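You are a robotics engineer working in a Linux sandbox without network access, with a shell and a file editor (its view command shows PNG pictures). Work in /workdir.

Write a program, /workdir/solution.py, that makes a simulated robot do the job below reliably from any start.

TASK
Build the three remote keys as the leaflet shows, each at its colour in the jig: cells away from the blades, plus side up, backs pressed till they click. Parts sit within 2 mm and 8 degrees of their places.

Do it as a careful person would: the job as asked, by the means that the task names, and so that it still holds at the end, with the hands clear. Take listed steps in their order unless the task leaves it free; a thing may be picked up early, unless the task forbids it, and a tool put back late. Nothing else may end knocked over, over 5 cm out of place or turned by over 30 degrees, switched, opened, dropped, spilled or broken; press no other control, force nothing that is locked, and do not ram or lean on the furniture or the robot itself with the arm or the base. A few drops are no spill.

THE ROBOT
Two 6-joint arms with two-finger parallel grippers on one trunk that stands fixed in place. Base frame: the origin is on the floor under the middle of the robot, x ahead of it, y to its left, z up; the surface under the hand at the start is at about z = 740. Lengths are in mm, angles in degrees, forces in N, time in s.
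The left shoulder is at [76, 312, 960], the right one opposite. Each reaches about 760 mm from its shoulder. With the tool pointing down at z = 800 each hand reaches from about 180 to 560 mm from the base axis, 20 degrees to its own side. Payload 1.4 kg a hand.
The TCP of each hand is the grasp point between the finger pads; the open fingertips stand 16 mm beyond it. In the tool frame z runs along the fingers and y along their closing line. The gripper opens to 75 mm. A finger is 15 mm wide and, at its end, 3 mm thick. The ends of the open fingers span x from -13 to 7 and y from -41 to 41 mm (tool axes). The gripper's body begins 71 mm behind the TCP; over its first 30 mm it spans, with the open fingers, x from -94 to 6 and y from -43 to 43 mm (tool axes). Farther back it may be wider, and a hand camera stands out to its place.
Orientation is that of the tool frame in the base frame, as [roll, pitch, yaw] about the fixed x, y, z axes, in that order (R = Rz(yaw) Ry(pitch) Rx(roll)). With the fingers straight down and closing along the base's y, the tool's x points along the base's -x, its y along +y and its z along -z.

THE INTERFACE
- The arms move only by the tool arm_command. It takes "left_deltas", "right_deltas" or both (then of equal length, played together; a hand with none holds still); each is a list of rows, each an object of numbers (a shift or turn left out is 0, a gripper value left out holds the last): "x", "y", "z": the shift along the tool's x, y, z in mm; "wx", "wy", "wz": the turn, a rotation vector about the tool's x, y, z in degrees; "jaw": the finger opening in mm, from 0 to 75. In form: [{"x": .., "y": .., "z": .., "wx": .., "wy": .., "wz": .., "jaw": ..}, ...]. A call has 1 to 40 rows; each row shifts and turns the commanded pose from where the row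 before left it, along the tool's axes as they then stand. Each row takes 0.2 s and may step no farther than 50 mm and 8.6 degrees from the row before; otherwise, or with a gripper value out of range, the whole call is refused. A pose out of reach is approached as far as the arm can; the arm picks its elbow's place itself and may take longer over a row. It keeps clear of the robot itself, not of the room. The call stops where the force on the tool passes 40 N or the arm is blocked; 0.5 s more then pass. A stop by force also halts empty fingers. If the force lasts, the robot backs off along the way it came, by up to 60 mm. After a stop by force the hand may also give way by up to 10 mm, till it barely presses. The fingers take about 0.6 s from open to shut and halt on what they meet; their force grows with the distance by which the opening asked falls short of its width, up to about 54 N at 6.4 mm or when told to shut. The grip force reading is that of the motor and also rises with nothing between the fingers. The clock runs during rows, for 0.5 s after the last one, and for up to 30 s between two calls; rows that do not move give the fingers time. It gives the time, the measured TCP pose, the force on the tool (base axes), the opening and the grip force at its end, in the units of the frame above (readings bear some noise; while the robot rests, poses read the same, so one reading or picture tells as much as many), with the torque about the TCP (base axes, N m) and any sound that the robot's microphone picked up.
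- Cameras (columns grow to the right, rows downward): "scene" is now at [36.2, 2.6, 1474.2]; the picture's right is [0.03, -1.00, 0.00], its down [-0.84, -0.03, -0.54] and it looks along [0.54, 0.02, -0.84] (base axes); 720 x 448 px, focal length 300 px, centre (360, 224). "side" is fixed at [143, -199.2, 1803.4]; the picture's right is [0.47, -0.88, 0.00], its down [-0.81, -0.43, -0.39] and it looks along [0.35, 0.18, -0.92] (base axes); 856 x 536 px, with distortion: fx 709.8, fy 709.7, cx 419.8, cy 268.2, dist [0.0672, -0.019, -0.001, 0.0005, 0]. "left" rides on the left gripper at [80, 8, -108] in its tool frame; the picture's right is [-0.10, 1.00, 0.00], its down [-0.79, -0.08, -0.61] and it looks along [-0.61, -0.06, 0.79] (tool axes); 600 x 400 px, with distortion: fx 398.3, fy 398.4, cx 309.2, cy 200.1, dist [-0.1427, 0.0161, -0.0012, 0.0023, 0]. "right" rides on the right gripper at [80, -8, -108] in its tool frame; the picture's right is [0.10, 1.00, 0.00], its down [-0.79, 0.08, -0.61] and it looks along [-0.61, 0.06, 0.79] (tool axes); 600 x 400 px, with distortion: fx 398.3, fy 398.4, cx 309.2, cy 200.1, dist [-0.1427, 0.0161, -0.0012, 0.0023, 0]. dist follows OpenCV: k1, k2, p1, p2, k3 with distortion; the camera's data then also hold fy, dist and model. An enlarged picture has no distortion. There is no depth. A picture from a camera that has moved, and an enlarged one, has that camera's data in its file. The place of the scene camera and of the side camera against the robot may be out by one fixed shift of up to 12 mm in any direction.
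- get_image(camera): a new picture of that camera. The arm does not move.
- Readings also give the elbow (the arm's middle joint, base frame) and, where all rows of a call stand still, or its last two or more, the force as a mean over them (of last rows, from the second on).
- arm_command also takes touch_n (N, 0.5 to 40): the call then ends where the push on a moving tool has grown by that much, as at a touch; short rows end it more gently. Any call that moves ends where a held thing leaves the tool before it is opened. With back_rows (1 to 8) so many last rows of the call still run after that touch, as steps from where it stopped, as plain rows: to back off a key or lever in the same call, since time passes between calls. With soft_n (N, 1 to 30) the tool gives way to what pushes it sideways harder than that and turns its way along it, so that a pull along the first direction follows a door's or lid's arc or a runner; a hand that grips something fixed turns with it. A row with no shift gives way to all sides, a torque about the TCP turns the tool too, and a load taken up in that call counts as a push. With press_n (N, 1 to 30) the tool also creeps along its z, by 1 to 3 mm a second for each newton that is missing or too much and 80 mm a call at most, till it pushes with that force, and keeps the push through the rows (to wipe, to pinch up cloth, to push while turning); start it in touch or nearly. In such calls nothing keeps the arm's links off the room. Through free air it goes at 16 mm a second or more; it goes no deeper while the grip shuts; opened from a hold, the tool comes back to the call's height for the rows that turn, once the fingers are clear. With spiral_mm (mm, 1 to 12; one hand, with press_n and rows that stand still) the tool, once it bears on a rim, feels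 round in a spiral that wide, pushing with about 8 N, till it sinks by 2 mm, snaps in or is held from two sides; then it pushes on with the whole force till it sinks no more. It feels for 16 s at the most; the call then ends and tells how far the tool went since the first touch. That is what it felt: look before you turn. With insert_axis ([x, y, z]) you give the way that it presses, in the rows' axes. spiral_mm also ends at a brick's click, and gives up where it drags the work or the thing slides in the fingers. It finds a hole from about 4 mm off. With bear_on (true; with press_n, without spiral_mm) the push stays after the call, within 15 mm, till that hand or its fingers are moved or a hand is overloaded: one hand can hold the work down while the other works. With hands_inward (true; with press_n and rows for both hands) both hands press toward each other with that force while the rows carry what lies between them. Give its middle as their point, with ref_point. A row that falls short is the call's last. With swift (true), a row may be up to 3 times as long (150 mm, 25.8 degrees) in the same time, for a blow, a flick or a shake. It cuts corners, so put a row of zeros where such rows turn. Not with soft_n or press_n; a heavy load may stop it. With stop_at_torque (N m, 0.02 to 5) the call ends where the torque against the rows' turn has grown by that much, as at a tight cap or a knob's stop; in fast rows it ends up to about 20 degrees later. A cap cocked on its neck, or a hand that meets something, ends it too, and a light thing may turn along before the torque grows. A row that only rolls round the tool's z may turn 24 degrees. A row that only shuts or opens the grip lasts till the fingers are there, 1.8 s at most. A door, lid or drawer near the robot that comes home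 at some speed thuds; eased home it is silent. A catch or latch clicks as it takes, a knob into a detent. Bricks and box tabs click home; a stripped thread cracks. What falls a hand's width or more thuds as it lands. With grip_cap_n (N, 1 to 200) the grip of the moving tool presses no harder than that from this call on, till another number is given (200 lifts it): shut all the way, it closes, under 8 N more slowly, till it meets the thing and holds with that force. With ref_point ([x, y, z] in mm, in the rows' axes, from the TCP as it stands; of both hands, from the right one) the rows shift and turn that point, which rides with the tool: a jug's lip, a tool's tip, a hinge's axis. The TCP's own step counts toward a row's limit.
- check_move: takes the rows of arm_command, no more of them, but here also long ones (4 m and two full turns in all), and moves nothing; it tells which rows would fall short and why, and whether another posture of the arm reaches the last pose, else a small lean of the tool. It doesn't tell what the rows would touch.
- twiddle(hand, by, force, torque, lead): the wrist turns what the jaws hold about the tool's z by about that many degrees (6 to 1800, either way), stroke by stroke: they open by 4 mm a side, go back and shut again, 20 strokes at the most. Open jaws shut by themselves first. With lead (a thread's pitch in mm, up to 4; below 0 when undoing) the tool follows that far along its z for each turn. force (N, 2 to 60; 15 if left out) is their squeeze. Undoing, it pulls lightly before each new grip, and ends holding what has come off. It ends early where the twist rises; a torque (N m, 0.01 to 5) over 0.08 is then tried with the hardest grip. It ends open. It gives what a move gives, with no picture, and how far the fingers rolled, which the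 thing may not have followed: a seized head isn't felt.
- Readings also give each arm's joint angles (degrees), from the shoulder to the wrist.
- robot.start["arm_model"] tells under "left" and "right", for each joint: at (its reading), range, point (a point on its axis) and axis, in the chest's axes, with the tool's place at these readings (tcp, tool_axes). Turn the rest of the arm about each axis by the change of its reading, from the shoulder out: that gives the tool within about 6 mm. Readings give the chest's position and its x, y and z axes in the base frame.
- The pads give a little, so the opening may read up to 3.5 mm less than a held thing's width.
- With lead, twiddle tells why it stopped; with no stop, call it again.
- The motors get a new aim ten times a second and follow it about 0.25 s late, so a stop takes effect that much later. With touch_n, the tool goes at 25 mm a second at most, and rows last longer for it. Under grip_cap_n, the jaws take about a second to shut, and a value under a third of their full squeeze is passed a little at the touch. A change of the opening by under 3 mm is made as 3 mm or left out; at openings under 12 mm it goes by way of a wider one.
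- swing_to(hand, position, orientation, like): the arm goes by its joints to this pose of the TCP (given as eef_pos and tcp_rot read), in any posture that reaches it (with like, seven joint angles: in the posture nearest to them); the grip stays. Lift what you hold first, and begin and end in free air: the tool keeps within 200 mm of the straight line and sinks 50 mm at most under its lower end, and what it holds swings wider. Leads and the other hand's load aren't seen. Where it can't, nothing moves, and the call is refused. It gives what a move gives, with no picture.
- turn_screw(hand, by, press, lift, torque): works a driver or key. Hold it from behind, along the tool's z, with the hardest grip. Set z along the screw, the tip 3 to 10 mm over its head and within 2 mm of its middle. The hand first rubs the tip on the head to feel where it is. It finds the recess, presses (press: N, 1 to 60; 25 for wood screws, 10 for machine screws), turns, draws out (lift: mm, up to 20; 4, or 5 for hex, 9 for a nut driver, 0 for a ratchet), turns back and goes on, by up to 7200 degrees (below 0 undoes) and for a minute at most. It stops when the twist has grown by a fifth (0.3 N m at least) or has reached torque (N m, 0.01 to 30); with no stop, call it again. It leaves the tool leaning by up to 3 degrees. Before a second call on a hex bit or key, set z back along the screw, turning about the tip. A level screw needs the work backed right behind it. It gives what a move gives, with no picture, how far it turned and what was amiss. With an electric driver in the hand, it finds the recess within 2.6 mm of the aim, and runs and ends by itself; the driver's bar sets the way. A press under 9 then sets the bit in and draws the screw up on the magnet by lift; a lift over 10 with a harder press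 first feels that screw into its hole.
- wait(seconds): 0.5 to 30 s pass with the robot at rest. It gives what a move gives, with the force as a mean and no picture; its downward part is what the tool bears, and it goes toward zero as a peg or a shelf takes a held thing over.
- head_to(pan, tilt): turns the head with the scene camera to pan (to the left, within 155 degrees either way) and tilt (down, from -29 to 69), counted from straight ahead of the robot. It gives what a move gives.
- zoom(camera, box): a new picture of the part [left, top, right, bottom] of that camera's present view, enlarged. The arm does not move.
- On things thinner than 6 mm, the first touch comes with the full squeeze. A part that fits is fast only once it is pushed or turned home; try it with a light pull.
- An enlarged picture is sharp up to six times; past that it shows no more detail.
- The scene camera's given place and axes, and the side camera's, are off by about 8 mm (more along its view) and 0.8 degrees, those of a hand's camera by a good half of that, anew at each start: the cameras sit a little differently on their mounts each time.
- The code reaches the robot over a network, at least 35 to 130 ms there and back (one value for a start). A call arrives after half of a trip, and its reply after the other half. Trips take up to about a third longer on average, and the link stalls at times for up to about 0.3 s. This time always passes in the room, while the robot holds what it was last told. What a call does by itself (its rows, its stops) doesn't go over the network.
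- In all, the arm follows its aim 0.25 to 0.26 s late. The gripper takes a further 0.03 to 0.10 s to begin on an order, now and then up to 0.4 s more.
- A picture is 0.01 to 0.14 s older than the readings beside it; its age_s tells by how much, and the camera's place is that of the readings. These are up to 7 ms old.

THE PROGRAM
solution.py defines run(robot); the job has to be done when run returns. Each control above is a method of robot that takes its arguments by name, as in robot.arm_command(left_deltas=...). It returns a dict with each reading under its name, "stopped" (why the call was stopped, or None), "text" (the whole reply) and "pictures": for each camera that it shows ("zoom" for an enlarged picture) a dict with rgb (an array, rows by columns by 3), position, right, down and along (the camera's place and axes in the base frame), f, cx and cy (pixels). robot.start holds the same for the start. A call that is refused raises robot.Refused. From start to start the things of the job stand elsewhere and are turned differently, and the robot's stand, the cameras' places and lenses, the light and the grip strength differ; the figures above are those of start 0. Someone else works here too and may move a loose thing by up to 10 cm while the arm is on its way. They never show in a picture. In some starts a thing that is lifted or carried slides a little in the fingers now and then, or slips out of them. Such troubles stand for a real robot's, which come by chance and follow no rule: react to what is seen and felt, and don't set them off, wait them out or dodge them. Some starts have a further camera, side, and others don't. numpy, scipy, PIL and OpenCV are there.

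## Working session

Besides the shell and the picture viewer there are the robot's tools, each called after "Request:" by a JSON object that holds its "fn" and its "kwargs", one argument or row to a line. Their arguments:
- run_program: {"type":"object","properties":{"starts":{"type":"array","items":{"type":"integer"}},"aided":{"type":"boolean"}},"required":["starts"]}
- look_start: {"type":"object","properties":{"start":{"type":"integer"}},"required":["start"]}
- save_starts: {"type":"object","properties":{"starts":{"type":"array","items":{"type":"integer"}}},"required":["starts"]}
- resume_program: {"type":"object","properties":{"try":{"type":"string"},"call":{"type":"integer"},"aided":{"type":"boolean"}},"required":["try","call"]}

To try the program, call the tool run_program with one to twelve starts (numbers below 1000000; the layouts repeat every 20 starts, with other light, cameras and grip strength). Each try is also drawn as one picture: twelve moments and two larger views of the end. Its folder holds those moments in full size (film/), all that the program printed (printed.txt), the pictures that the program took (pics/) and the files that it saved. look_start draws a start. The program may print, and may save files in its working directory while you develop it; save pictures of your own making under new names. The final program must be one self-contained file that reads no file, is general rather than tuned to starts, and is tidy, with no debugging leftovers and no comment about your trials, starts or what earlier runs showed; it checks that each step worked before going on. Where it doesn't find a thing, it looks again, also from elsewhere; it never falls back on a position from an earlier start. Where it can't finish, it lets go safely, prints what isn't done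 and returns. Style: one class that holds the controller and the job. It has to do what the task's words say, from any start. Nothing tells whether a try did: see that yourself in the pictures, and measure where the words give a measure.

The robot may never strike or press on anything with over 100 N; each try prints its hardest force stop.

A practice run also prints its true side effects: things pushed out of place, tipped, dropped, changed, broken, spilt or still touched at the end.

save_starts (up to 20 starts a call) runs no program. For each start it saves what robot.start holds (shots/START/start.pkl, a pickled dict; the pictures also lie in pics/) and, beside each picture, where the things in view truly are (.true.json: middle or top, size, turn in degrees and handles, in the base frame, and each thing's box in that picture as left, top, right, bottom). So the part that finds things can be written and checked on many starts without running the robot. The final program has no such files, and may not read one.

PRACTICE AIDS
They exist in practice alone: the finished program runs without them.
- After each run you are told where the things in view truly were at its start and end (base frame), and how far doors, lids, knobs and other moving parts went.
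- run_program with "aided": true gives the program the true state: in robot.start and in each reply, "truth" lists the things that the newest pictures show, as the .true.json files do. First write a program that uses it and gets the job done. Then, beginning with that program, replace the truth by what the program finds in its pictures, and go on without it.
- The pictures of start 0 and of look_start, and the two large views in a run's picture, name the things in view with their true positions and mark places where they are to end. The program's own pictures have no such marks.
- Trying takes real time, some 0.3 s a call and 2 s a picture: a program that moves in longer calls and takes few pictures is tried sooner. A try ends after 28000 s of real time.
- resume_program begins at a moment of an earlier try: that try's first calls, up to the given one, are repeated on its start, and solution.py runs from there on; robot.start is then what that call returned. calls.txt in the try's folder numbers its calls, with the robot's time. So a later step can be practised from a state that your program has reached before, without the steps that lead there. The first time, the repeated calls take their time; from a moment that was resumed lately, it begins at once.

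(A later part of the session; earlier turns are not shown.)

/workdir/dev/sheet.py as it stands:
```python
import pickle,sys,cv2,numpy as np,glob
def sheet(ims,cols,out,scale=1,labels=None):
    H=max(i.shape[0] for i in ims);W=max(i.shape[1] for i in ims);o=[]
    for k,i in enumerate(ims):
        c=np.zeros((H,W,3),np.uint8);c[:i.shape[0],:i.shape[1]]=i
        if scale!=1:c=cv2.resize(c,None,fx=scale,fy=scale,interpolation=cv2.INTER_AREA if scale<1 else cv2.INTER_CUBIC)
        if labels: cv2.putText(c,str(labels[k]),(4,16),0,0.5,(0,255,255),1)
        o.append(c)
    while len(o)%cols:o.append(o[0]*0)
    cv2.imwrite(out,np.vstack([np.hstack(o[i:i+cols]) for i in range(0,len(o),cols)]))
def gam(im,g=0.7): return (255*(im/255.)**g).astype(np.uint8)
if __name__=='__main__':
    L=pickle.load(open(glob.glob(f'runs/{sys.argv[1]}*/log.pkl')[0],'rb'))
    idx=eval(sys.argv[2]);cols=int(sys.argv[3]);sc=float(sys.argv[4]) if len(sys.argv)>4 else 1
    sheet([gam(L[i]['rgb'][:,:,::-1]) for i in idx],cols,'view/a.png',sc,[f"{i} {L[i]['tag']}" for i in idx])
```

```bash
cd /workdir && cat src/e_arm.py src/f_move.py src/g_plan.py
```

```text
    # ------------------------------------------------------------ where a hand truly is

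    def new_arm(self, hand):
        """An arm's state. Its bias tells how the true pose differs from the one that is read."""
        motors = self.motors(hand)
        return SimpleNamespace(hand=hand, aim=motors, motors=motors, slack=np.zeros(6), lag=JOINT_LAG.copy(),
                               jaw=self.reading[hand + "_opening"], mount=None, part=None, hold=None,
                               bias=np.zeros(len(BIAS_SIZES)), doubt=np.diag(BIAS_SIZES ** 2), looked_at=None)

    def motors(self, hand):
        """The angles that the motors read, made finer by the reading of the TCP."""
        q = np.delete(self.reading[hand + "_joint angles"], 2).astype(float)
        pose = forward(hand, q)
        rates = pose[:3, :3] @ jacobian(hand, q)[:3]
        miss = self.reading[hand + "_eef_pos"] - pose[:3, 3]
        return q + rates.T @ np.linalg.solve(rates @ rates.T + 4 * np.eye(3), miss)

    def note(self, reply):
        """Takes in the readings of a move."""
        self.reading = reply
        self.clicks += "snap" in str(reply.get("heard"))
        for arm in self.arms.values():
            motors = self.motors(arm.hand)
            arm.slack, arm.motors = np.clip(arm.slack + motors - arm.motors, -JOINT_PLAY, JOINT_PLAY), motors

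    def joints(self, arm):
        """The angles of the links, which trail their motors."""
        return arm.motors - arm.slack - JOINT_FLEX * (arm.aim - arm.motors)

    def tool(self, arm, q=None, bias=None):
        """The true pose of the fingers at joint angles q (by default those of now)."""
        q = self.joints(arm) if q is None else q
        zero, stand, wrist, play, sag = np.split(arm.bias if bias is None else bias, [6, 12, 18, 24])
        droop = np.r_[0, sag * np.sin(np.radians(np.cumsum(q[1:4]))), 0, 0]
        return (frame(500, 0, TABLE) @ twist(stand) @ frame(-500, 0, -TABLE)
                @ forward(arm.hand, q + zero + droop) @ twist(wrist + play))

    def gripper(self, arm, pose):
        return SimpleNamespace(shape=gripper_shape(max(self.reading[arm.hand + "_opening"], 0)), pose=pose)

    def find_fingers(self, arm, picture):
        """Measures where the hand's camera sits against the fingers."""
        read = frame(*self.reading[arm.hand + "_eef_pos"], *self.reading[arm.hand + "_tcp_rot"])
        view = make_view(picture, inv(read) @ camera_pose(picture), self.gains[arm.hand])
        fingers = self.gripper(arm, None)
        draws = twist(self.rng.normal(size=(12000, 6)) * [8, 7, 8, 0, 0, 0])
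        if match(view, fingers, [], draws, np.array([8, 8, 8, 0.2, 0.2, 0.2]), 2) > 0.7:
            arm.mount = inv(fingers.pose) @ view.camera

    def locate_hand(self, arm, picture):
        """Fits the hand's camera to the things that it shows, and learns the arm's bias from that."""
        q = self.joints(arm)
        if arm.looked_at is not None:
            keep = np.ones(len(BIAS_SIZES))
            keep[18:24] = 0.9 * np.exp(-norm(q - arm.looked_at) / 40)
            arm.bias = arm.bias * keep
            arm.doubt = arm.doubt * np.outer(keep, keep) + np.diag(BIAS_SIZES ** 2 * (1 - keep ** 2))
        arm.looked_at = q
        tool = self.tool(arm, q)
        rates = np.array([offset(tool, self.tool(arm, q, arm.bias + 0.01 * e)) / 0.01
                          for e in np.eye(len(BIAS_SIZES))]).T
        doubt = rates @ arm.doubt @ rates.T
        spread = np.linalg.cholesky(doubt)
        view = make_view(picture, tool @ arm.mount, self.gains[arm.hand])
        around = [thing for thing in self.things() if thing is not arm.part]

        def blockers():
            now = view.camera @ inv(arm.mount)
            held = [SimpleNamespace(shape=arm.part.shape, pose=now @ arm.hold)] if arm.part else []
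            return [self.gripper(arm, now)] + held

        def attempt(start):
            view.camera = start @ arm.mount
            copies = [SimpleNamespace(**vars(thing)) for thing in around]
            marks = [copy for copy, edges in zip(copies, seen) if len(edges) > 8]
            others = copies + blockers()
            information = refine(view, marks, [mark.spread / 4 for mark in marks], others, start, spread,
                                 (8, 5, 3, 2, 2))
            shares, counts = np.array([agreement(view, mark, others) for mark in marks]).T
            return shares @ counts, counts.sum(), information, view.camera

        seen = [seen_edges(view, thing, around + blockers()) if thing.spread is not FREE else [] for thing in around]
        view.located = False
        if max(map(len, seen)) < 20:
            return view
        tries = [attempt(tool)]
        if tries[0][0] < 0.7 * tries[0][1]:
            edges = np.vstack([np.c_[apply(thing.pose, e[:, :3]), e[:, 3:6] @ thing.pose[:3, :3].T, e[:, 6:9],
                                     0 * e[:, 9], e[:, 10]] for thing, e in zip(around, seen) if len(e)])
            draws = np.zeros((1, 6))
            for scale, level in ((1.3, 8), (0.3, 4)):
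                draws = np.resize(draws, (6000, 6)) + scale * self.rng.normal(size=(6000, 6)) @ spread.T
                draws = draws[best_guesses(view, edges, inv(tool @ twist(draws) @ arm.mount), level, 4, 150)]
            tries += [attempt(tool @ twist(draw)) for draw in draws]
        hits, count, information, camera = max(tries, key=lambda result: result[0])
        view.located, view.share = hits > max(0.4 * count, 20), (hits / max(count, 1), count, len(tries))
        if view.located:
            gain = arm.doubt @ rates.T
            for _ in range(3):
                arm.bias = arm.bias + gain @ np.linalg.solve(doubt, offset(self.tool(arm, q), camera @ inv(arm.mount)))
            arm.doubt = arm.doubt - gain @ information @ inv(np.eye(6) + doubt @ information) @ gain.T
        view.camera = self.tool(arm, q) @ arm.mount
        return view

    def look(self, arm, part=None, colour=None):
        """Takes a picture with the hand's camera: finds the hand, its hold, a loose part and a key in it."""
        picture = self.robot.get_image(camera=arm.hand)["pictures"][arm.hand]
        if arm.part:
            self.check_hold(arm, picture)
        view = self.locate_hand(arm, picture)
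        tool = self.tool(arm)
        if arm.part:
            arm.part.pose = tool @ arm.hold
        view.others = self.things() + [self.gripper(arm, tool)]
        if colour and view.located:
            self.follow(view, self.built[colour])
        if part and not self.track(view, part, (tool @ TIP)[2] < top_of(part)[2] + 8):
            self.phantoms.append((part.kind, part.last))
            raise Trouble(f"a {part.kind} is not where it was")
        return view

    def check_hold(self, arm, picture):
        """Measures how the part sits in the fingers."""
        if self.reading[arm.hand + "_opening"] < arm.jaw + 0.7:
            raise Trouble(f"a {arm.part.kind} has left the fingers")
        view, fingers = make_view(picture, arm.mount, self.gains[arm.hand]), [self.gripper(arm, np.eye(4))]
        small = arm.part.kind == "cell"
        held = SimpleNamespace(shape=cell_shape(dim=True) if small else arm.part.shape, pose=arm.hold)
        refine(view, [held], [HELD / 6], fingers, reaches=(3, 2, 2))
        share, arm.hold = agreement(view, held, fingers)[0], held.pose
        if share < 0.85:
            poses = arm.hold @ twist(self.rng.normal(size=(3000, 6)) * HELD * (2 if share < 0.5 else 0.7))
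            if match(view, held, fingers, poses, HELD / (2 if small else 1), 2, 3) > max(share + (0.2 if small else 0.06), 0.45):
                arm.hold = held.pose
        held.pose = arm.hold
        view.share = agreement(view, held, fingers)[0]
        self.held_view = view, held, fingers

    def calibrate(self, arm):
        """Shows the fingers to the hand's camera against the jig, and finds the hand for the first time."""
        m = MIRROR[arm.hand]
        for shift in (0, -20, 20, -40):
            x, y, _, _ = self.jig.pose @ [shift - 100, -50 * m, 0, 1]
            self.travel(arm, pointing_down(x, y, JIG_TOP + 100, 15 * m, 15), 70)
            picture = self.robot.get_image(camera=arm.hand)["pictures"][arm.hand]
            self.find_fingers(arm, picture)
            view = None if arm.mount is None else self.locate_hand(arm, picture)
            if view and view.located:
                self.balance(arm.hand, view, [self.gripper(arm, self.tool(arm))])
                return
        raise Trouble(f"the {arm.hand} hand's camera can't be placed")

    # ------------------------------------------------------------ moving

    def solve(self, arm, goal):
        """Joint angles that put the fingers truly at the goal, or None."""
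        q = inverse(arm.hand, goal @ frame(z=-25))
        q = inverse(arm.hand, goal) if q is None else q
        for _ in range(3):
            if q is not None:
                q = inverse(arm.hand, goal @ inv(self.tool(arm, q)) @ forward(arm.hand, q))
        return q

    def send(self, arm, path, jaw=None):
        """Leads the arm's aim through the given joint angles, a row for each."""
        rows = []
        for q in path:
            q = arm.aim if q is None else np.clip(q, JOINT_RANGE[:, 0] + [1, 1, 17, 1, 1, 1], JOINT_RANGE[:, 1] - 1)
            step = offset(forward(arm.hand, arm.aim), forward(arm.hand, q))
            count = int(max(norm(step[:3]) / 45, norm(step[3:]) / 8)) + 1
            stages = [twist(step * i / count) for i in range(count + 1)]
            rows += [dict(zip(("x", "y", "z", "wx", "wy", "wz"), offset(a, b).round(6).tolist()))
                     for a, b in zip(stages, stages[1:])]
            arm.aim = q
        if jaw is not None:
            rows[0]["jaw"] = arm.jaw = float(np.clip(jaw, 0, 75))
        for first in range(0, len(rows), 40):
            self.note(self.robot.arm_command(**{arm.hand + "_deltas": rows[first:first + 40]}))
            if arm.part:
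                arm.part.pose = self.tool(arm, arm.motors - arm.slack) @ arm.hold
            reason = self.reading["stopped"]
            if reason:
                self.back_off(arm)
                raise Trouble(reason)

    def back_off(self, arm):
        """After a stop the arms' aims are unknown: lifts the hand into free air and sets them anew."""
        for _ in range(3):
            pose = forward(arm.hand, arm.motors)
            step = offset(pose, above(pose, (pose @ TIP)[2] + 40))[:3] / 5
            self.note(self.robot.arm_command(**{arm.hand + "_deltas": [dict(zip("xyz", step.tolist()))] * 5}))
            if all([self.reset_aim(each) for each in self.arms.values()]):
                return

    def reset_aim(self, arm):
        arm.aim = arm.motors
        pose = forward(arm.hand, arm.aim)
        angles = Rotation.from_matrix(pose[:3, :3]).as_euler("xyz", degrees=True)
        try:
            self.note(self.robot.swing_to(hand=arm.hand, position=pose[:3, 3].tolist(), orientation=angles.tolist()))
        except self.robot.Refused:
            return False
        return not self.reading["stopped"]

    def lead(self, arm, way):
        """How far beyond its goal each joint is aimed, to get there against its friction."""
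        return arm.lag.mean(0) + np.clip(way / JOINT_STEP, -1, 1) * (arm.lag[1] - arm.lag[0]) / 2

    def glide(self, arm, goals, pace=20, jaw=None):
        """Moves through the poses without dipping between them, at so many mm a row."""
        path, start = [], self.joints(arm)
        for goal in goals:
            end = self.solve(arm, goal)
            if end is None:
                raise Trouble("a pose is out of reach")
            first, last = forward(arm.hand, start), forward(arm.hand, end)
            count = int(max(norm((last - first)[:3, 3]) / pace, abs(end - start).max() / 5)) + 1
            lead = self.lead(arm, end - start)
            for share in np.arange(1, count + 1) / count:
                q = start + share * (end - start)
                pose = forward(arm.hand, q)
                level = inverse(arm.hand, frame(z=first[2, 3] + share * (last - first)[2, 3] - pose[2, 3]) @ pose)
                path.append((q if level is None else level) + lead)
            start = end
        self.send(arm, path, jaw)

    def rise(self, arm):
        """Lifts the hand to the height at which it clears everything on the table."""
        tool = self.tool(arm)
        if (tool @ TIP)[2] < CARRY_HEIGHT - 8:
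            stages = [frame(z=9) @ tool, above(frame(z=9) @ tool)]
            self.glide(arm, [stage for stage in stages if self.solve(arm, stage) is not None]
                       or [above(tool @ frame(z=-30))], 6)

    def travel(self, arm, goal, jaw=None):
        for other in self.arms.values():
            if other is not arm:
                self.park(other)
        self.rise(arm)
        self.glide(arm, [goal], 20 if arm.part else 35, jaw)

    def park(self, arm):
        m = MIRROR[arm.hand]
        goal = pointing_down(250, -420 * m, 960, -30 * m)
        if norm(offset(self.tool(arm), goal)) > 40:
            self.rise(arm)
            self.glide(arm, [goal], 40)

    def set_jaw(self, arm, opening):
        self.send(arm, [None] * 3, opening)

    def servo(self, arm, goal, tolerance, point=TIP, calls=20):
        """Works the joints against their friction till a point of the tool is as it would be at the goal.

        The tolerance is given along and about the room's axes. Returns the number of moves made.
        """
        def error(pose):
            turn = Rotation.from_matrix(goal[:3, :3] @ pose[:3, :3].T).as_rotvec(degrees=True)
            return np.r_[((goal - pose) @ point)[:3], turn] / tolerance

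        moved = np.ones(6, bool)
        for call in range(calls):
            q, aim = self.joints(arm), arm.aim
            miss = error(self.tool(arm, q))
            if abs(miss).max() < 1:
                return call
            rates = np.array([(miss - error(self.tool(arm, q + 0.01 * e))) / 0.01 for e in np.eye(6)]).T
            free = np.ones(6)
            for j in (1, 2, 4, 5, 3, 0):
                used = rates * free
                way = np.linalg.solve(used.T @ used + 0.01 * np.eye(6), used.T @ miss)
                free[j] = abs(way[j]) > JOINT_STEP[j] * self.rng.uniform(0.3, 0.7)
            sign = np.sign(way) * free
            lead = np.where(sign > 0, arm.lag[1], arm.lag[0]) + way
            lead = np.where(~moved & (sign * (aim - q - lead) > -0.1), aim - q + sign * 0.15, lead)
            middle, half = arm.lag.mean(0), np.maximum(arm.lag[1] - arm.lag[0], 0) / 2
            lead = np.where(free, lead, np.clip(aim - q, middle - 0.7 * half, middle + 0.7 * half))
            self.send(arm, [q + lead])
            now = self.joints(arm)
            moved = sign * (now - q) > 0.4 * JOINT_STEP
            for j in np.flatnonzero(moved):
                side = int(sign[j] > 0)
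                arm.lag[side, j] += 0.3 * np.clip(q[j] + lead[j] - now[j] - arm.lag[side, j], -0.5, 0.5)
            arm.lag = np.clip(arm.lag, JOINT_LAG - 0.6, JOINT_LAG + 0.6)
        return calls

    def push(self, arm, force, point=TIP, shift=(0, 0, 0)):
        """Leads the aim on so far that a point of the tool shifts, and presses with this force on what it touches."""
        q = self.joints(arm)
        tool = self.tool(arm, q)
        way = np.linalg.solve(jacobian(arm.hand, q), offset(tool, frame(*shift) @ tool))
        levers = np.array([((self.tool(arm, q + 0.01 * e) - tool) @ point)[:3] for e in np.eye(6)]) / np.radians(10)
        goal = q + way + self.lead(arm, way) + np.degrees(levers @ force / JOINT_STIFFNESS)
        self.send(arm, np.linspace(arm.aim, goal, 4 + int(abs(goal - arm.aim).max() / 4))[1:])

    # ------------------------------------------------------------ choosing a grasp

    def strain(self, arm, tool):
        """How awkward a pose and the way down to it are for the arm; infinite if out of reach."""
        joints = [self.solve(arm, tool)]
        joints.append(None if joints[0] is None else self.solve(arm, above(frame(z=10) @ tool)))
        if joints[1] is None:
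            return np.inf
        elbow = min(q[2] for q in joints)
        room = min(np.minimum(q - JOINT_RANGE[:, 0], JOINT_RANGE[:, 1] - q).min() for q in joints)
        if elbow < 30 or room < 8:
            return np.inf
        return (180 - slope(tool) + 0.1 * abs(joints[0][5]) + max(65 - elbow, 0) ** 2 / 30 + max(20 - room, 0))

    def crowding(self, tool, opening, skip=None):
        """How near the hand comes to anything at this pose; infinite if it would run into it."""
        points = [(x, sign * (opening / 2 + y), z) for z, rear, thickness in ((16, -5, 2.7), (9, -12, 4), (0, -20, 5.5))
                  for x in np.linspace(rear, 5.8, 4) for y in (0, thickness) for sign in (1, -1)]
        points += [(x, y, z) for x, z in ((97, -95), (110, -115)) for y in (-28, -14, 0, 14, 28)]
        points = apply(frame(z=2.5) @ tool, np.array(points))
        gap = min([points[:, 2].min() - TABLE]
                  + [-depth_inside(thing, points).max() for thing in self.things() if thing is not skip])
        return np.inf if gap < 0.3 else 15 * max(2.3 - gap, 0)

    def grasps(self, part, cramped):
        """Ways to grip the part: the tool's pose against it, the width and the opening before."""
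        x, top, depth, widths = GRIPS[part.kind]
        lean = slope(part.pose)
        depth = (depth + 2 * (part.kind == "cell" and lean > 15)) * (0.6 if cramped > 1 else 1)
        room = 4 if cramped else 5 if part.kind == "board" else 9
        for turn, width in widths.items():
            if abs((part.pose @ frame(yaw=turn))[2, 1]) < (0.2 if part.kind == "cell" else 0.45):
                for tilt in np.arange(-5 * round(lean / 5) - 5, 48 + lean, 5):
                    along, angle = np.clip(tilt / 10, -2.5, 2.5), np.radians(abs(tilt))
                    bite = max((depth - (5.2 - abs(along)) * np.sin(angle)) / max(np.cos(angle), 0.7), 1.5)
                    pose = pointing_down(x, 0, top, turn, tilt) @ frame(-along, 0, bite - TIP[2])
                    yield SimpleNamespace(pose=pose, width=width, opening=min(width + room, 75))

    def plan(self, part, seat, cramped=0):
        """The best arm and grasp for the part, and by what turn it goes on to its seat, if it can."""
        turns = {"cell": range(0, 360, 15), "back": (0, 180)}.get(part.kind, (0,))
        options = []
        for grasp in self.grasps(part, cramped):
            tool = part.pose @ grasp.pose
            for arm in self.arms.values():
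                if inverse(arm.hand, tool @ frame(z=-25)) is not None or inverse(arm.hand, tool) is not None:
                    cost = self.strain(arm, tool) + 15 * (grasp.width > 60) + 20 * abs(tool[2, 1])
                    options.append((cost, arm, grasp))
        best = np.inf, None, None, None
        for cost, arm, grasp in sorted(options, key=lambda option: option[0]):
            if cost < best[0]:
                cost += self.crowding(part.pose @ grasp.pose, grasp.opening, part)
            if cost < best[0]:
                ways = [(90, None)]
                if seat is not None and (part.kind != "cell" or part.spread is FLAT):
                    ways += [(1.5 * self.strain(arm, seat @ frame(yaw=turn) @ grasp.pose), turn) for turn in turns]
                extra, turn = min(ways, key=lambda way: way[0])
                if cost + extra < best[0]:
                    best = cost + extra, arm, grasp, turn
        return self.plan(part, seat, cramped + 1) if best[1] is None and cramped < 2 else best
```

```bash
cd /workdir && cat src/h_job.py
```

```text
    # ------------------------------------------------------------ handling the parts

    def pick(self, part, seat):
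        """Picks the part up. Returns the arm, and the turn by which it can go straight to its seat."""
        for _ in range(4):
            _, arm, grasp, turn = self.plan(part, seat)
            if arm is None:
                raise Trouble(f"a {part.kind} lies out of reach")
            self.travel(arm, above(frame(z=5) @ part.pose @ grasp.pose), max(grasp.opening, 45))
            before = part.pose
            self.look(arm, part)
            if norm(offset(before, part.pose)) < 12:
                break
        self.glide(arm, [frame(z=15) @ part.pose @ grasp.pose], 10, grasp.opening)
        self.look(arm, part)
        side = min((grasp.opening - grasp.width) / 4, 1.2)
        self.servo(arm, frame(z=8) @ part.pose @ grasp.pose, [1.5, 1.5, 2, 2, 2, 2])
        self.look(arm, part)
        if norm(offset(before, part.pose)) > 20:
            raise Trouble(f"a {part.kind} has moved")
        for slack in (1, 1.3, 1.6):
            if not self.servo(arm, part.pose @ grasp.pose, slack * np.array([side, side, 0.6, 1.2, 2, 2]), calls=12):
                break
            self.look(arm, part)
        tool = self.tool(arm)
        self.set_jaw(arm, grasp.width - 3)
        if not -2.3 < self.reading[arm.hand + "_opening"] - grasp.width < 1.5:
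            part.spread = FREE
            self.set_jaw(arm, grasp.opening + 3)
            raise Trouble(f"the fingers have missed a {part.kind}")
        middle = inv(tool) @ part.pose @ [GRIPS[part.kind][0], 0, 0, 1]
        arm.part, arm.hold = part, frame(y=-middle[1]) @ inv(tool) @ part.pose
        self.rise(arm)
        self.look(arm)
        return arm, turn

    def bring(self, arm, colour, turn, height, tolerance, rounds, calls):
        """Moves the held part to that height over its seat, till a new picture finds it there."""
        for i in range(rounds):
            goal = self.seat_of(arm.part.kind, colour) @ frame(z=height, yaw=turn) @ inv(arm.hold)
            if not self.servo(arm, goal, (1 + 0.15 * i) * np.array(tolerance), arm.hold[:, 3], calls):
                break
            self.look(arm, colour=colour)

    def let_go(self, arm, gap):
        part, arm.part = arm.part, None
        part.pose, part.spread = self.tool(arm) @ arm.hold, FREE
        self.set_jaw(arm, arm.jaw + 3 + gap)
        self.rise(arm)

    def set_down(self, arm, seat):
        """Lays the held part flat on a free place in front of the jig, to be gripped anew."""
        part, options = arm.part, []
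        taken = [other.last if other.pose is None else top_of(other) for other in self.parts if other is not part]
        for y in np.arange(-150, 151, 50):
            spot = (self.jig.pose @ [-160 if part.kind == "shell" else -135, y - self.jig.pose[1, 3], 0, 1])[:2]
            if all(norm(spot - place[:2]) > 95 for place in taken if place is not None):
                for turn in range(-180, 180, 15):
                    wrong = {"cell": 0, "back": 90 - abs(abs(turn) - 90)}.get(part.kind, abs(turn))
                    flat = frame(*spot, TABLE, yaw=heading(seat) + turn) @ inv(arm.hold)
                    for lean in (0, -12, 12, -24, 24):
                        tool = flat @ frame(z=16, pitch=lean) @ frame(z=-16)
                        options.append((0.3 * wrong + 2 * abs(lean) + 0.1 * abs(y - 0.5 * seat[1, 3]), tool))
        best = np.inf, None
        for cost, tool in sorted(options, key=lambda option: option[0]):
            cost += 0.5 * self.strain(arm, tool) if cost < best[0] else 0
            cost += self.crowding(frame(z=5) @ tool, arm.jaw, part) if cost < best[0] else 0
            best = min(best, (cost, tool), key=lambda option: option[0])
        if best[1] is None:
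            raise Trouble("there is no place to set a part down")
        goal = best[1] @ arm.hold
        self.travel(arm, above(frame(z=10) @ best[1]))
        for height, tolerance in ((12, [4, 4, 3, 3, 3, 4]), (0, [4, 4, 0.8, 1.5, 1.5, 4])):
            self.look(arm)
            tool = goal @ inv(arm.hold)
            rim = np.array(outline(*part.shape.size[:3], 0, "white"))[:, :3]
            tips = np.array([(x, y * arm.jaw / 2, 16) for x in (-5.2, 5.2) for y in (-1, 1)])
            lowest = np.vstack([apply(goal, rim), apply(tool, tips)])[:, 2].min()
            self.servo(arm, frame(z=TABLE + height - lowest) @ tool, tolerance, arm.hold[:, 3], 6)
        self.let_go(arm, 8)
        self.look(arm, part)

    def seat_of(self, kind, colour):
        """The pose that a part has in the finished key."""
        built = self.built[colour]
        if kind == "shell":
            return self.nests[colour]
        if kind == "cell":
            return built["board"].pose @ frame(HOLDER_X, 0, BOARD_TOP)
        return built["shell"].pose @ frame(z=SHELL_FLOOR if kind == "board" else SHELL_RIM - BACK_LIP)

    def fetch(self, part, colour):
        """Gets the part into a hand that can take it to its seat, and takes it above that."""
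        for _ in range(4):
            seat = self.seat_of(part.kind, colour)
            arm, turn = self.pick(part, seat)
            if turn is not None:
                self.travel(arm, above(frame(z=10) @ seat @ frame(yaw=turn) @ inv(arm.hold), CARRY_HEIGHT + 5))
                return arm, turn
            self.set_down(arm, seat)
        raise Trouble(f"no grasp takes a {part.kind} to its place")

    def insert(self, arm, colour, turn):
        """Lines the held part up over the mouth of its seat, lowers it into that and lets it go."""
        part = arm.part
        mouth, play, gap = SEATS[part.kind]
        angles = [4, 4, 10] if part.kind == "cell" else [1.5, 1.2, 1.3 * play]
        self.look(arm, colour=colour)
        self.glide(arm, [self.seat_of(part.kind, colour) @ frame(z=mouth + 10, yaw=turn) @ inv(arm.hold)], 10)
        self.look(arm, colour=colour)
        self.bring(arm, colour, turn, mouth + 2.5, [play, play, 1.3, *angles], 6, 15)
        if part.kind != "cell":
            self.bring(arm, colour, turn, 0.7, [1.5, 1.5, 0.7, 2, 2, 2], 1, 2)
            self.push(arm, [0, 0, -5])
            self.push(arm, [0, 0, 0])
        self.let_go(arm, gap)

    def misfit(self, part, colour):
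        """Shift and turn of a part against its seat."""
        step = inv(self.seat_of(part.kind, colour)) @ part.pose
        period = {"cell": 0.001, "back": 180}.get(part.kind, 360)
        return np.r_[step[:3, 3], (heading(step) + period / 2) % period - period / 2]

    def at_seat(self, part, colour):
        return np.all(abs(self.misfit(part, colour)) < [6, 6, 6, 6])

    def seated(self, arm, part, colour):
        """Looks at a part that was let go, and tells whether it lies in its seat."""
        part.spread = FREE
        view = self.look(arm, part, colour)
        if not self.at_seat(part, colour):
            return False
        seat, others = self.seat_of(part.kind, colour), [other for other in view.others if other is not part]
        flat = SimpleNamespace(**{**vars(part), "pose": seat @ frame(yaw=heading(inv(seat) @ part.pose))})
        refine(view, [flat], [FLAT * [0.4, 0.4, 0, 0, 0, 0.4]], others)
        share, free_share = agreement(view, flat, others)[0], agreement(view, part, others)[0]
        self.log("SEATED?", part.kind, fm([*self.misfit(part, colour), slope(part.pose)]), "flat", fm(self.misfit(flat, colour)[[0, 1, 3]]), "%.2f %.2f" % (share, free_share))
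        if part.kind == "back":
            return np.all(abs(self.misfit(part, colour)) < [1, 1, 2.5, 1.5]) and slope(part.pose) < 2.5
        level = slope(part.pose) < (7 if part.kind == "cell" else 1.8) and self.misfit(part, colour)[2] < 1.8
        if np.all(abs(self.misfit(flat, colour)) < [1.6, 1.6, 1, 3]) and share > free_share - (0.2 if level else 0):
            part.pose, part.spread = flat.pose, FLAT
            return True
        return False

    def touching(self, part):
        """The arm and the pose with which the shut fingers rest on the part, and their point of touch."""
        x, y, z, _ = spot = part.pose @ [TOUCHES[part.kind][0], 0, TOUCHES[part.kind][1], 1]
        poses = [pointing_down(x, y, z, yaw, tilt) @ frame(5.2 * (tilt > 0), 0, -TIP[2])
                 for yaw in range(-60, 61, 15) for tilt in range(0, 46, 5)]
        now = {hand: self.tool(arm) for hand, arm in self.arms.items()}
        arm, tool = min(((arm, pose) for arm in self.arms.values() for pose in poses),
                        key=lambda way: self.strain(*way) + 0.05 * norm(offset(now[way[0].hand], way[1])))
        return arm, tool, inv(tool) @ spot

    def touch(self, part):
        """Sets the shut fingers lightly on the part."""
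        arm, tool, point = self.touching(part)
        self.travel(arm, above(frame(z=10) @ tool), 0)
        self.glide(arm, [frame(z=14) @ tool], 10)
        self.look(arm)
        self.servo(arm, frame(z=3) @ tool, [1.2, 1.2, 1.2, 3, 3, 5], point)
        self.push(arm, [0, 0, 0], point, (0, 0, -3))
        self.push(arm, [0, 0, -5], point)
        return arm, point

    def lift_off(self, arm):
        self.push(arm, [0, 0, 0])
        self.rise(arm)
        self.set_jaw(arm, 60)

    def nudge(self, part, colour):
        """Rubs a part that has stuck on the rim of its seat toward that seat."""
        way = (self.seat_of(part.kind, colour) - part.pose)[:2, 3] + 10 * part.pose[:2, 2]
        along = np.r_[way / norm(way), 0]
        arm, point = self.touch(part)
        for _ in range(2):
            self.push(arm, 3 * along + [0, 0, -5], point, along * (1 + norm(self.misfit(part, colour)[:2]) / 2))
        self.lift_off(arm)
        return arm

    def press(self, part):
        """Presses on the middle of a back, harder and harder till it clicks."""
        clicks = self.clicks
        arm, point = self.touch(part)
        for force in range(10, 41, 3):
            if self.clicks > clicks or norm(self.reading[arm.hand + "_ft_force"]) > 34:
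                break
            self.push(arm, [0, 0, -force], point)
        self.log("pressed", force, fm(self.reading[arm.hand + "_ft_force"]))
        self.lift_off(arm)
        return arm

    def prepare(self):
        self.note(self.robot.head_to(pan=0, tilt=57))
        self.survey()
        for arm in self.arms.values():
            self.calibrate(arm)

    def loose_parts(self):
        placed = [id(part) for key in self.built.values() for part in key.values()]
        return [part for part in self.parts if id(part) not in placed]

    def choose(self, kind, colour):
        """The loose part for this seat that is there already, or easiest to take there."""
        fitting = [part for part in self.loose_parts()
                   if part.kind == kind and (kind in ("board", "cell") or part.tint == colour)]
        known = [part for part in fitting if part.pose is not None] or [self.search(fitting[0])]
        seat = self.seat_of(kind, colour)
        return min(known, key=lambda part: 0 if self.at_seat(part, colour) else self.plan(part, seat)[0])

    def search(self, part):
        """Looks for a part from near by with the hands' cameras, over the whole work top."""
        places = [(fixture.pose @ [x, 0, 0, 1])[:2] for x in (60, -60, 160) for fixture in self.fixtures]
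        likely = self.fixtures[1 if part.kind in ("shell", "cell") else 2].pose @ [60, 0, 0, 1]
        likely = likely[:2] if part.last is None else part.last[:2]
        for place in sorted(places + [likely], key=lambda place: norm(place - likely)):
            arm = self.arms["left" if place[1] > 0 else "right"]
            way = place - [60, -300 * MIRROR[arm.hand]]
            yaw = np.degrees(np.arctan2(way[1], way[0])) + self.rng.uniform(-40, 40)
            poses = [pointing_down(*place, JIG_TOP, yaw, tilt) @ frame(40, 0, -80) for tilt in range(0, 50, 10)]
            pose = min(poses, key=lambda pose: self.strain(arm, pose))
            if self.strain(arm, pose) < np.inf:
                self.travel(arm, pose, 75)
                view = self.look(arm)
                if self.find(view, part, view.others):
                    return part
        raise Trouble(f"a {part.kind} is nowhere to be seen")

    def clear_way(self, part, colour):
        """Moves other loose parts off the part's seat, and from where the fingers go beside it."""
        points = np.vstack([part.shape.edges[:, :3], np.array(outline(50, 56, 0, 3, "white"))[:, :3]])
        points = np.vstack([apply(self.seat_of(part.kind, colour) @ frame(z=z), points) for z in (0, 3, 6)])
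        for other in self.loose_parts():
            if other is not part and other.pose is not None and depth_inside(other, points).max() > -2.5:
                arm, _ = self.pick(other, None)
                self.set_down(arm, self.jig.pose @ frame(y=-400 * MIRROR[arm.hand]))

    def fit_part(self, kind, colour):
        """Puts a part of this kind into the key, and works on it till it is seen to sit right."""
        part, clicks = self.choose(kind, colour), self.clicks
        for attempt in range(3):
            if attempt or not self.at_seat(part, colour):
                self.clear_way(part, colour)
                arm, turn = self.fetch(part, colour)
                self.insert(arm, colour, turn)
            else:
                arm, tool, _ = self.touching(part)
                self.travel(arm, above(frame(z=10) @ tool), 60)
            for turn in range(4):
                sits = self.seated(arm, part, colour)
                if sits and kind == "back" and self.clicks == clicks:
                    arm = self.press(part)
                    sits = self.seated(arm, part, colour) and self.clicks > clicks
                if sits:
                    self.built[colour][kind] = part
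                    return
                if turn == 3 or not self.at_seat(part, colour):
                    break
                arm = self.nudge(part, colour)
        raise Trouble(f"the {kind} of the {colour} key doesn't go home")

    def recover(self):
        """Gets the hands empty after a step went wrong, and looks where everything is."""
        for arm in self.arms.values():
            if arm.part and self.reading[arm.hand + "_opening"] < arm.jaw + 0.7:
                self.lose(arm.part)
                arm.part.last[2] = JIG_TOP + SHELL_RIM
                arm.part = None
            if arm.part:
                self.set_down(arm, self.jig.pose)
        self.survey()

    def build(self):
        self.prepare()
        troubles, upset = 0, False
        while troubles < 5:
            try:
                if upset:
                    self.recover()
                upset = False
                steps = [(kind, colour) for kind in ORDER for colour in COLOURS if kind not in self.built[colour]]
                if not steps:
                    break
                self.fit_part(*steps[0])
            except Trouble as trouble:
                print(trouble)
                troubles, upset = troubles + 1, True
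        for arm in self.arms.values():
            self.park(arm)
```

```bash
cd /workdir && cat dev/mk.py dev/dbg.py dev/m1.py dev/m2.py dev/ed.py dev/sm dev/lg
```

```text
# usage: mk.py MAIN [RUN CALL]  -> builds solution.py with the debugging harness (and a saved state)
import sys,glob,pickle,base64,zlib
s=''.join(open(f).read() for f in sorted(glob.glob('/workdir/src/[a-y]_*.py')))+open('/workdir/dev/dbg.py').read()+open(f'/workdir/dev/{sys.argv[1]}.py').read()
if len(sys.argv)>2:
    d=pickle.load(open(glob.glob(f'/workdir/runs/{sys.argv[2]}*/dbg.pkl')[0],'rb'))['states'][int(sys.argv[3])]
    s+=f'\nN0={sys.argv[-1]}\nimport base64,zlib\nSTATE=zlib.decompress(base64.b64decode({base64.b64encode(zlib.compress(d))!r}))\n'
compile(s,'s','exec');open('/workdir/solution.py','w').write(s)

import pickle,os,time,traceback
np.set_printoptions(precision=1,suppress=True,linewidth=200)
def p6(T): return np.r_[T[:3,3],Rotation.from_matrix(T[:3,:3]).as_euler('xyz',degrees=True)]
def fm(v): return '['+' '.join('%.1f'%x for x in v)+']'
def draw(im,view,things,others,sc=1):
    for t in things:
        e=seen_edges(view,t,others)
        if not len(e):continue
        u,n=project_edges(view,inv(view.camera)@t.pose,e);gp,s=edge_gaps(view,u,n,e,2)
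        for a,b,k in zip((u+.5)*sc-.5,n,(abs(gp)<.8)&(s>3)):
            d=b[::-1]*[1,-1]*1.3;cv2.line(im,tuple(((a-d)*16).astype(int)),tuple(((a+d)*16).astype(int)),(0,255,255) if k else (255,0,255),1,cv2.LINE_AA,4)
class Spy:
    def __init__(s,r): s.r=r;s.start=r.start;s.Refused=r.Refused;s.n=globals().get('N0',0);s.pic=None;s.truth=None;s.calls=[];s.f=open('log.txt','w');s.depth=0
    def log(s,*a): print(s.n,' '*s.depth,*a,file=s.f,flush=True)
    def __getattr__(s,name):
        def f(**k):
            s.n+=1;r=getattr(s.r,name)(**k)
            if r.get('pictures'): s.pic=list(r['pictures'].values())[0];s.truth=r.get('truth')
            if 'time' in r and 'left_eef_pos' in r: s.calls.append((s.n,{a:b for a,b in r.items() if a not in('pictures','truth')},{h:a.aim.copy() for h,a in s.k.arms.items()}))
            if r.get('stopped'): s.log('STOPPED',r['stopped'])
            for l in r['text'].split('\n'):
                if any(w in l.lower() for w in('sound','click','thud','heard')): s.log('SOUND',l,[a for a in r if 'left' not in a and 'right' not in a])
            return r
        return f
class Debug(KeyBuilder):
    def __init__(s,robot):
        super().__init__(Spy(robot));s.robot.k=s;s.log=s.robot.log;s.looks={};s.states={};s.heads={}
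    def state(s):
        return pickle.dumps(dict(gains=s.gains,clicks=s.clicks,head=s.head,fix=[f.pose for f in s.fixtures],nests=s.nests,parts=[(p.pose,[n for n in('FIXED','FLAT','FREE','LEANING','SEEN') if globals()[n] is p.spread]+[p.last]) for p in s.parts],
          built={c:{k:s.ix(p) for k,p in b.items()} for c,b in s.built.items()},arms={h:{**vars(a),'part':s.ix(a.part)} for h,a in s.arms.items()},reading={a:b for a,b in s.reading.items() if a not in('pictures','truth','text','arm_model')}))
    def ix(s,p): return None if p is None else [q is p for q in s.parts].index(True)
    def restore(s,b):
        d=pickle.loads(b);s.gains=d.get('gains',s.gains);s.head=d['head'];s.nests=d['nests'];s.fixtures=[SimpleNamespace(shape=f,pose=p,spread=FIXED) for f,p in zip([jig_shape(list(s.nests)),tray_shape(LEFT_POSTS),tray_shape(RIGHT_POSTS)],d['fix'])];s.jig=s.fixtures[0]
        for p,(T,n) in zip(s.parts,d['parts']):p.pose=T;p.spread=globals()[n[0]];p.last=n[1] if len(n)>1 else None
        s.built={c:{k:s.parts[i] for k,i in b.items()} for c,b in d['built'].items()};s.reading=d['reading']
        for h,a in d['arms'].items(): vars(s.arms[h]).update(a);s.arms[h].part=None if a['part'] is None else s.parts[a['part']]
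    def head_view(s,*a):
        v=super().head_view(*a);cv2.imwrite(f'h{s.robot.n:04d}.png',v.image[:,:,::-1].round().astype(np.uint8))
        s.heads[s.robot.n]=dict(state=s.state() if s.nests else None,view={a:b for a,b in vars(v).items() if a not in('image','gradients')},truth=s.robot.truth);return v
    def locate_hand(s,arm,picture):
        T=s.tool(arm);v=super().locate_hand(arm,picture);s.lv=v;v.jump=offset(T,s.tool(arm));return v
    def look(s,arm,part=None,colour=None):
        parts=[part] if part else [];ot=[]
        st=s.state();s.lv=None;s.held_view=None;n=s.robot.n+1
        try: return super().look(arm,part,colour)
        finally:
            p=s.robot.pic;v=s.lv;im=cv2.resize((255*(p['rgb'][:,:,::-1]/255.)**.7).astype(np.uint8),None,fx=1.5,fy=1.5,interpolation=cv2.INTER_CUBIC);o='look '+arm.hand[0]
            s.looks[n]=dict(state=st,hand=arm.hand,parts=[s.ix(q) for q in parts],colour=colour,cam={a:b for a,b in p.items() if a!='rgb'},q=s.joints(arm),tool=s.tool(arm),share=getattr(v,'share',None),truth=s.robot.truth)
            cv2.imwrite(f'r{n:04d}.png',p['rgb'][:,:,::-1])
            if v is not None:
                ot=s.things()+[s.gripper(arm,s.tool(arm))];draw(im,v,[t for t in s.things() if t is not arm.part],ot,1.5)
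                o+=' cam %.2f/%d/%d'%getattr(v,'share',(0,0,0))+' jump %.1f %.1f'%(norm(v.jump[:3]),norm(v.jump[3:]))
            if s.held_view:
                hv,h,f=s.held_view;draw(im,hv,[h],f,1.5);o+=' held %.2f '%hv.share+fm(p6(frame(pitch=180)@h.pose))+(' at '+fm(p6(arm.part.pose)) if arm.part and arm.part.pose is not None else '')
            for q in parts if v else []: o+=f' {q.kind} '+('LOST' if q.pose is None else '%.2f '%agreement(v,q,ot)[0]+fm(p6(q.pose))+('F' if q.spread is FLAT else ''))
            s.log(o);cv2.imwrite(f'o{n:04d}.jpg',im,[1,88])
    def servo(s,arm,goal,tolerance,point=TIP,*a,**k):
        n=super().servo(arm,goal,tolerance,point,*a,**k);T=s.tool(arm)
        s.log('servo',n,'left',fm(np.r_[((T-goal)@point)[:3],Rotation.from_matrix(T[:3,:3]@goal[:3,:3].T).as_rotvec(degrees=True)]),'F',fm(s.reading[arm.hand+'_ft_force']));return n
    def set_jaw(s,arm,o):
        super().set_jaw(arm,o);s.log('jaw %.1f'%o,s.reading[arm.hand+'_opening'],s.reading[arm.hand+'_gripper_force'])
    def plan(s,part,seat,*a):
        t=time.time();r=super().plan(part,seat,*a)
        if r[1]: T=part.pose@r[2].pose;s.log('plan %.0f'%r[0],r[1].hand,'turn',r[3],'tool',fm(p6(T@frame(pitch=180))),'w',r[2].width,'%.1fs'%(time.time()-t))
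        return r
    def finish(s):
        pickle.dump(dict(heads=s.heads,looks=s.looks,states=s.states,calls=s.robot.calls),open('dbg.pkl','wb'))
def _wrap(name):
    def f(s,*a,**k):
        if s.nests: s.states.setdefault(s.robot.n,s.state())
        s.log(name.upper(),*[getattr(x,'hand',None) or (f'{x.kind}{s.ix(x)}' if hasattr(x,'kind') else x if isinstance(x,(str,int)) else '') for x in a]);s.robot.depth+=1
        try: return getattr(KeyBuilder,name)(s,*a,**k)
        except Trouble as e: s.log('TROUBLE',name,e);raise
        finally:
            s.robot.depth-=1
            if s.nests: s.states[s.robot.n]=s.state()
    setattr(Debug,name,f)
for _n in('pick','set_down','insert','survey','calibrate','press','nudge','fit_part','recover','let_go','turn_over','drag','search'):
    if hasattr(KeyBuilder,_n):_wrap(_n)
def run(robot):
    k=Debug(robot)
    try: main(k)
    except Exception: print(traceback.format_exc()[-700:]);k.log(traceback.format_exc())
    finally: k.finish()
def main(k):
    k.build();print({c:list(b) for c,b in k.built.items()},k.clicks)
def main(k):
    k.restore(STATE)
    for i in (9,7):
        arm,turn=k.fetch(k.parts[i],'white');k.insert(arm,'white',turn)
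        k.press(arm,k.parts[i],28);k.set_jaw(arm,60);k.look(arm,k.parts[i])
import glob
def rep(a,b,n=1):
    hits=[f for f in sorted(glob.glob('/workdir/src/*.py')) if a in open(f).read()]
    assert sum(open(f).read().count(a) for f in hits)==n,(a[:60],hits)
    for f in hits:
        s=open(f).read();open(f,'w').write(s.replace(a,b))
def put(name,text):
    "replace a function or method"
    import re
    for f in sorted(glob.glob('/workdir/src/*.py')):
        s=open(f).read();m=re.search(r'^( *)def '+name+r'\(',s,re.M)
        if m:
            ind=len(m.group(1));e=re.search(r'\n\n+(?= {0,%d}\S)'%ind,s[m.start():]);end=m.start()+e.start() if e else len(s.rstrip('\n'))
            open(f,'w').write(s[:m.start()]+text.strip('\n')+s[end:] if text.strip() else s[:m.start()].rstrip('\n')+s[end:]);return
    raise KeyError(name)
def add(f,text): 
    f=glob.glob(f'/workdir/src/{f}_*.py')[0];s=open(f).read();open(f,'w').write(s.rstrip('\n')+'\n\n'+text.strip('\n')+'\n\n')
#!/bin/bash
# compact story of a run
awk -v a=${2:-0} -v b=${3:-99999} '$1+0>=a && $1+0<=b' /workdir/runs/$1/log.txt | grep 'SEATED\|TROUBLE\|SET_DOWN\|SOUND\|NUDGE\|pressed\|FIT_PART\|SEARCH\|Error' | grep -v 'TROUBLE fit_part' | sed 's/  */ /g; s/-0\.0\b/0/g; s/\b0\.0\b/0/g; s/\b0\././g; s/SEATED? [a-z]* //; s/SET_DOWN/SD/; s/NUDGE.*/N/; s/stopped in row.*held thing.*/SLIP/; s/ is not where it was/ lost/; s/TROUBLE/!/; s/\[.stopped.*//; s/ flat / /' | tr '\n' '|' | sed 's/|\([0-9]* \)FIT_PART /\n\1/g'; echo
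#!/bin/bash
# lg RUN FROM TO [grep]
awk -v a=$2 -v b=$3 '$1+0>=a && $1+0<=b' /workdir/runs/$1*/log.txt | grep "${4:-.}" | sed 's/  */ /g; s/-0\.0 /0 /g; s/ 0\.0 / 0 /g' | cut -c1-170
```

```bash
cd /workdir && cat dev/rl.py dev/ov2.py; ls; ls runs 2>/dev/null | tail -20
```

```text
# replay helpers: rebuild the state at a look of a run
from lib import *
exec(open('/workdir/dev/dbg.py').read().split('def _wrap')[0].replace("open('log.txt','w')","open('/dev/null','w')"))
np.set_printoptions(precision=2,suppress=True,linewidth=170)
_c={}
def rundir(r): return sorted(glob.glob(f'/workdir/runs/{r}*'),key=len)[0]
def dbg(r):
    if r not in _c:_c[r]=pickle.load(open(rundir(r)+'/dbg.pkl','rb'))
    return _c[r]
def at(r,n):
    L=dbg(r)['looks'][n];d=pickle.loads(L['state']);pic={**L['cam'],'rgb':cv2.imread(f'{rundir(r)}/r{n:04d}.png')[:,:,::-1]}
    k=KeyBuilder(NS(start=d['reading'],get_image=lambda camera:{'pictures':{camera:pic}}));Debug.restore(k,L['state'])
    return k,k.arms[L['hand']],pic,[k.parts[i] for i in L['parts']]
def topdown(view,pose,z,w,h,s=12):
    x,y=np.meshgrid(np.arange(-w,w,1/s),np.arange(h,-h,-1/s));return np.clip(sample(view,project(view,apply(inv(view.camera)@pose,np.stack([x,y,0*x+z],-1))))[:,:,::-1],0,255)
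# ov2.py cols mode RUN expr RUN expr ...
import sys,glob,cv2
from sheet import *
cols=int(sys.argv[1]);mode=sys.argv[2];ims=[];lab=[]
for r,e in zip(sys.argv[3::2],sys.argv[4::2]):
    r=sorted(glob.glob(f'/workdir/runs/{r}*'),key=len)[0];A=sorted(int(f[-8:-4]) for f in glob.glob(r+'/o[0-9]*.jpg'))
    def B(a,b): return [n for n in A if a<=n<=b]
    for n in eval(e):
        lab.append(n)
        if mode=='z': ims.append(gam(cv2.resize(cv2.imread(f'{r}/r{n:04d}.png')[50:250,205:405],None,fx=1.75,fy=1.75,interpolation=cv2.INTER_CUBIC)));continue
        im=cv2.imread(f'{r}/o{n:04d}.jpg');ims.append(im[30:390,230:690] if mode=='o' else im[70:370,300:620] if mode=='s' else cv2.resize(im,(600,400),interpolation=cv2.INTER_AREA))
sheet(ims,cols,'/workdir/view/a.png',1,lab)
dev
pics
runs
shots
solution.py
src
start0
view
009_start6
010_start10
010_start11
010_start12
010_start19
010_start3
010_start7
011_start1
012_start5
012_start6
013_start15
014_start15
015_start15
016_start0
016_start15
016_start17
016_start8
017_start0
017_start12
017_start17
```

```bash
cd /workdir && for r in 017_start17 017_start12 017_start0; do echo == $r; dev/sm $r | cut -c1-700; done
```

```text
== 017_start17
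16 FIT_PART shell red|43 [-.7 0 0 .1 0] [-.7 0 .1] .96 .96
43 shell white|70 [-.3 .2 0 0 0] [-.3 .2 0] .97 .97
70 shell blue|84 SD left |125 [-.3 -.2 0 0 0] [-.3 -.2 0] .94 .94
125 board red|152 [2.0 3.2 2.8 -.2 11.2] [1.7 .9 0] .24 .92|152 N
175 board red|177 [-.7 5.0 1.7 -.4 9.7] [.4 2.5 -2.0] .38 .83|177 N|192 [-.4 2.8 1.8 -.3 8.9] [.7 .8 -1.3] .44 .88|192 N|210 [.3 1.4 1.6 -.1 8.5] [1.1 -.3 -1.2] .45 .84|210 N|222 [-.7 -.5 .3 .2 .6] [-.5 -.7 .2] .84 .81
222 board white|274 [.5 1.3 -1.0 .2 .6] [-.2 .7 .4] .86 .87
274 board blue|318 [0 .6 .3 .3 .2] [.1 .4 .3] .88 .88
318 cell red|360 [.4 -.1 -.8 0 .9] [-.2 .3 0] .97 .99
360 cell white|401 [.4 -.6 -1.2 0 .6] [-.4 .3 0] .98 1.00
401 cell blue|403 ! pick a cell lost
412 cell blue|477 [.8 -1.5 .7 0 1.2] [1.2 -1.9 0] .93 .99|477 N|508 [.3 -.9 -.6 0 3.2] [-.2 -.2 0] .83 1.00
508 back red|564 [2.8 -.3 1.0 -.2 .8] [1.8 -.3 -.2] .65 .78|564 N|595 [2.1 2.5 .6 -.6 1.5] [.9 2.6 -1.4] .49 .72|595 N|626 [1.7 .6 .4 1.9 1.4] [.2 .5 1.3] .54 .75|626 N|657 [1.4 .1 .5 .7 1.5] [1.8 .3 .6] .55 .75|718 [.9 -.5 .6 -.2 1.5] [.1 -.5 -.2] .74 .79|726 SOUND heard: snap |726 pressed 13 [-5.3 3.3 8.7]|730 [3.1 -2.8 -4.1 -.1 1.8] [-.4 0 -.4] .65 .90|730 N|761 [3.7 -2.3 -4.9 0 1.5] [1.1 .8 -.8] .42 .89|761 N|792 [3.7 -2.3 -4.9 .1 1.5] [1.1 .3 -2.0] .28 .89|792 N|823 [3.8 -2.4 -5.0 0 1.3] [.5 .9 -.4] .42 .90|871 [1.3 .5 -.6 -.1 1.5] [-.3 .5 0] .78 .78|871 N|886 [1.9 -1.4 -2.2 -1.2 .9] [1.2 .1 -.5] .49 .66|886 N|917 [3.6 -2.2 -4.5 -.1 1.6] [1.1 .9 -.4] .50 .89|917 N|948 [3.7 -2.4 -5.0 0 1
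957 shell red|957 SEARCH shell0|984 ! search a shell is nowhere to be seen
994 shell red|994 SEARCH shell0|1021 ! search a shell is nowhere to be seen|
== 017_start12
16 FIT_PART shell red|46 [-.2 .2 0 -.3 0] [-.2 .2 -.3] .96 .96
46 shell white|84 [-.7 -.3 0 0 0] [-.7 -.3 0] .98 .98
84 shell blue|100 SD right |131 SD left |178 [-.6 .1 0 .1 0] [-.6 .1 .1] .93 .94
178 board red|217 [1.3 1.3 3.4 0 9.2] [2.7 -1.0 -1.1] .36 .88|217 N
242 board red|268 [.1 -.1 5.3 .5 3.1] [1.7 -2.4 1.3] .68 .91|268 N|314 [1.3 1.0 4.5 -.4 2.7] [.7 2.0 .4] .13 .85|314 N|329 [.5 -.3 4.8 -.8 2.9] [4.2 2.6 -1.7] .64 .81|329 N|349 [1.0 5.9 5.5 3.1 3.4] [.2 -.1 2.3] .13 .80|349 N|362 [1.6 .5 4.4 3.6 5.0] [3.6 2.2 3.5] .31 .79|409 [2.7 2.7 5.2 0 3.1] [.3 .1 -1.1] .07 .81|409 N|421 [1.4 2.2 5.9 -5.1 11.4] [2.9 .3 -4.7] .14 .84|421 N
442 board red|461 SD right 
655 board red|679 SD right 
886 board red|903 SD right |
== 017_start0
16 FIT_PART shell red|44 [-.4 -.3 0 -.1 0] [-.4 -.3 -.1] .96 .96
44 shell white|75 [-.9 .6 0 .1 0] [-.9 .6 .1] .99 .99
75 shell blue|91 SD left |97 ! set_down SLIP
106 shell blue|133 [-.2 -.4 0 .1 0] [-.2 -.4 .1] .92 .92
133 board red|166 [.6 .8 2.5 0 2.9] [1.9 -.1 -.5] .41 .86|166 N
188 board red|190 ! pick a board lost
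199 board red|201 ! pick a board lost
210 board red|212 [-.7 -.1 0 .2 .2] [-.6 -.1 .2] .79 .80
212 board white|268 [-.7 -.2 .8 .4 3.4] [0 -.6 1.7] .69 .86|268 N|281 [1.0 .4 -.7 .2 .3] [.6 .1 .3] .85 .87
281 board blue|307 [-1.5 0 1.4 0 .9] [-.6 .2 0] .85 .87
307 cell red|373 [.4 .7 2.8 0 1.0] [-.4 -.4 0] .98 1.00|373 N|385 [-.3 -.2 1.1 0 2.3] [0 -.4 0] .88 1.00
385 cell white|419 [.2 -1.0 -.5 0 2.5] [0 -.3 0] .92 1.00
419 cell blue|
```

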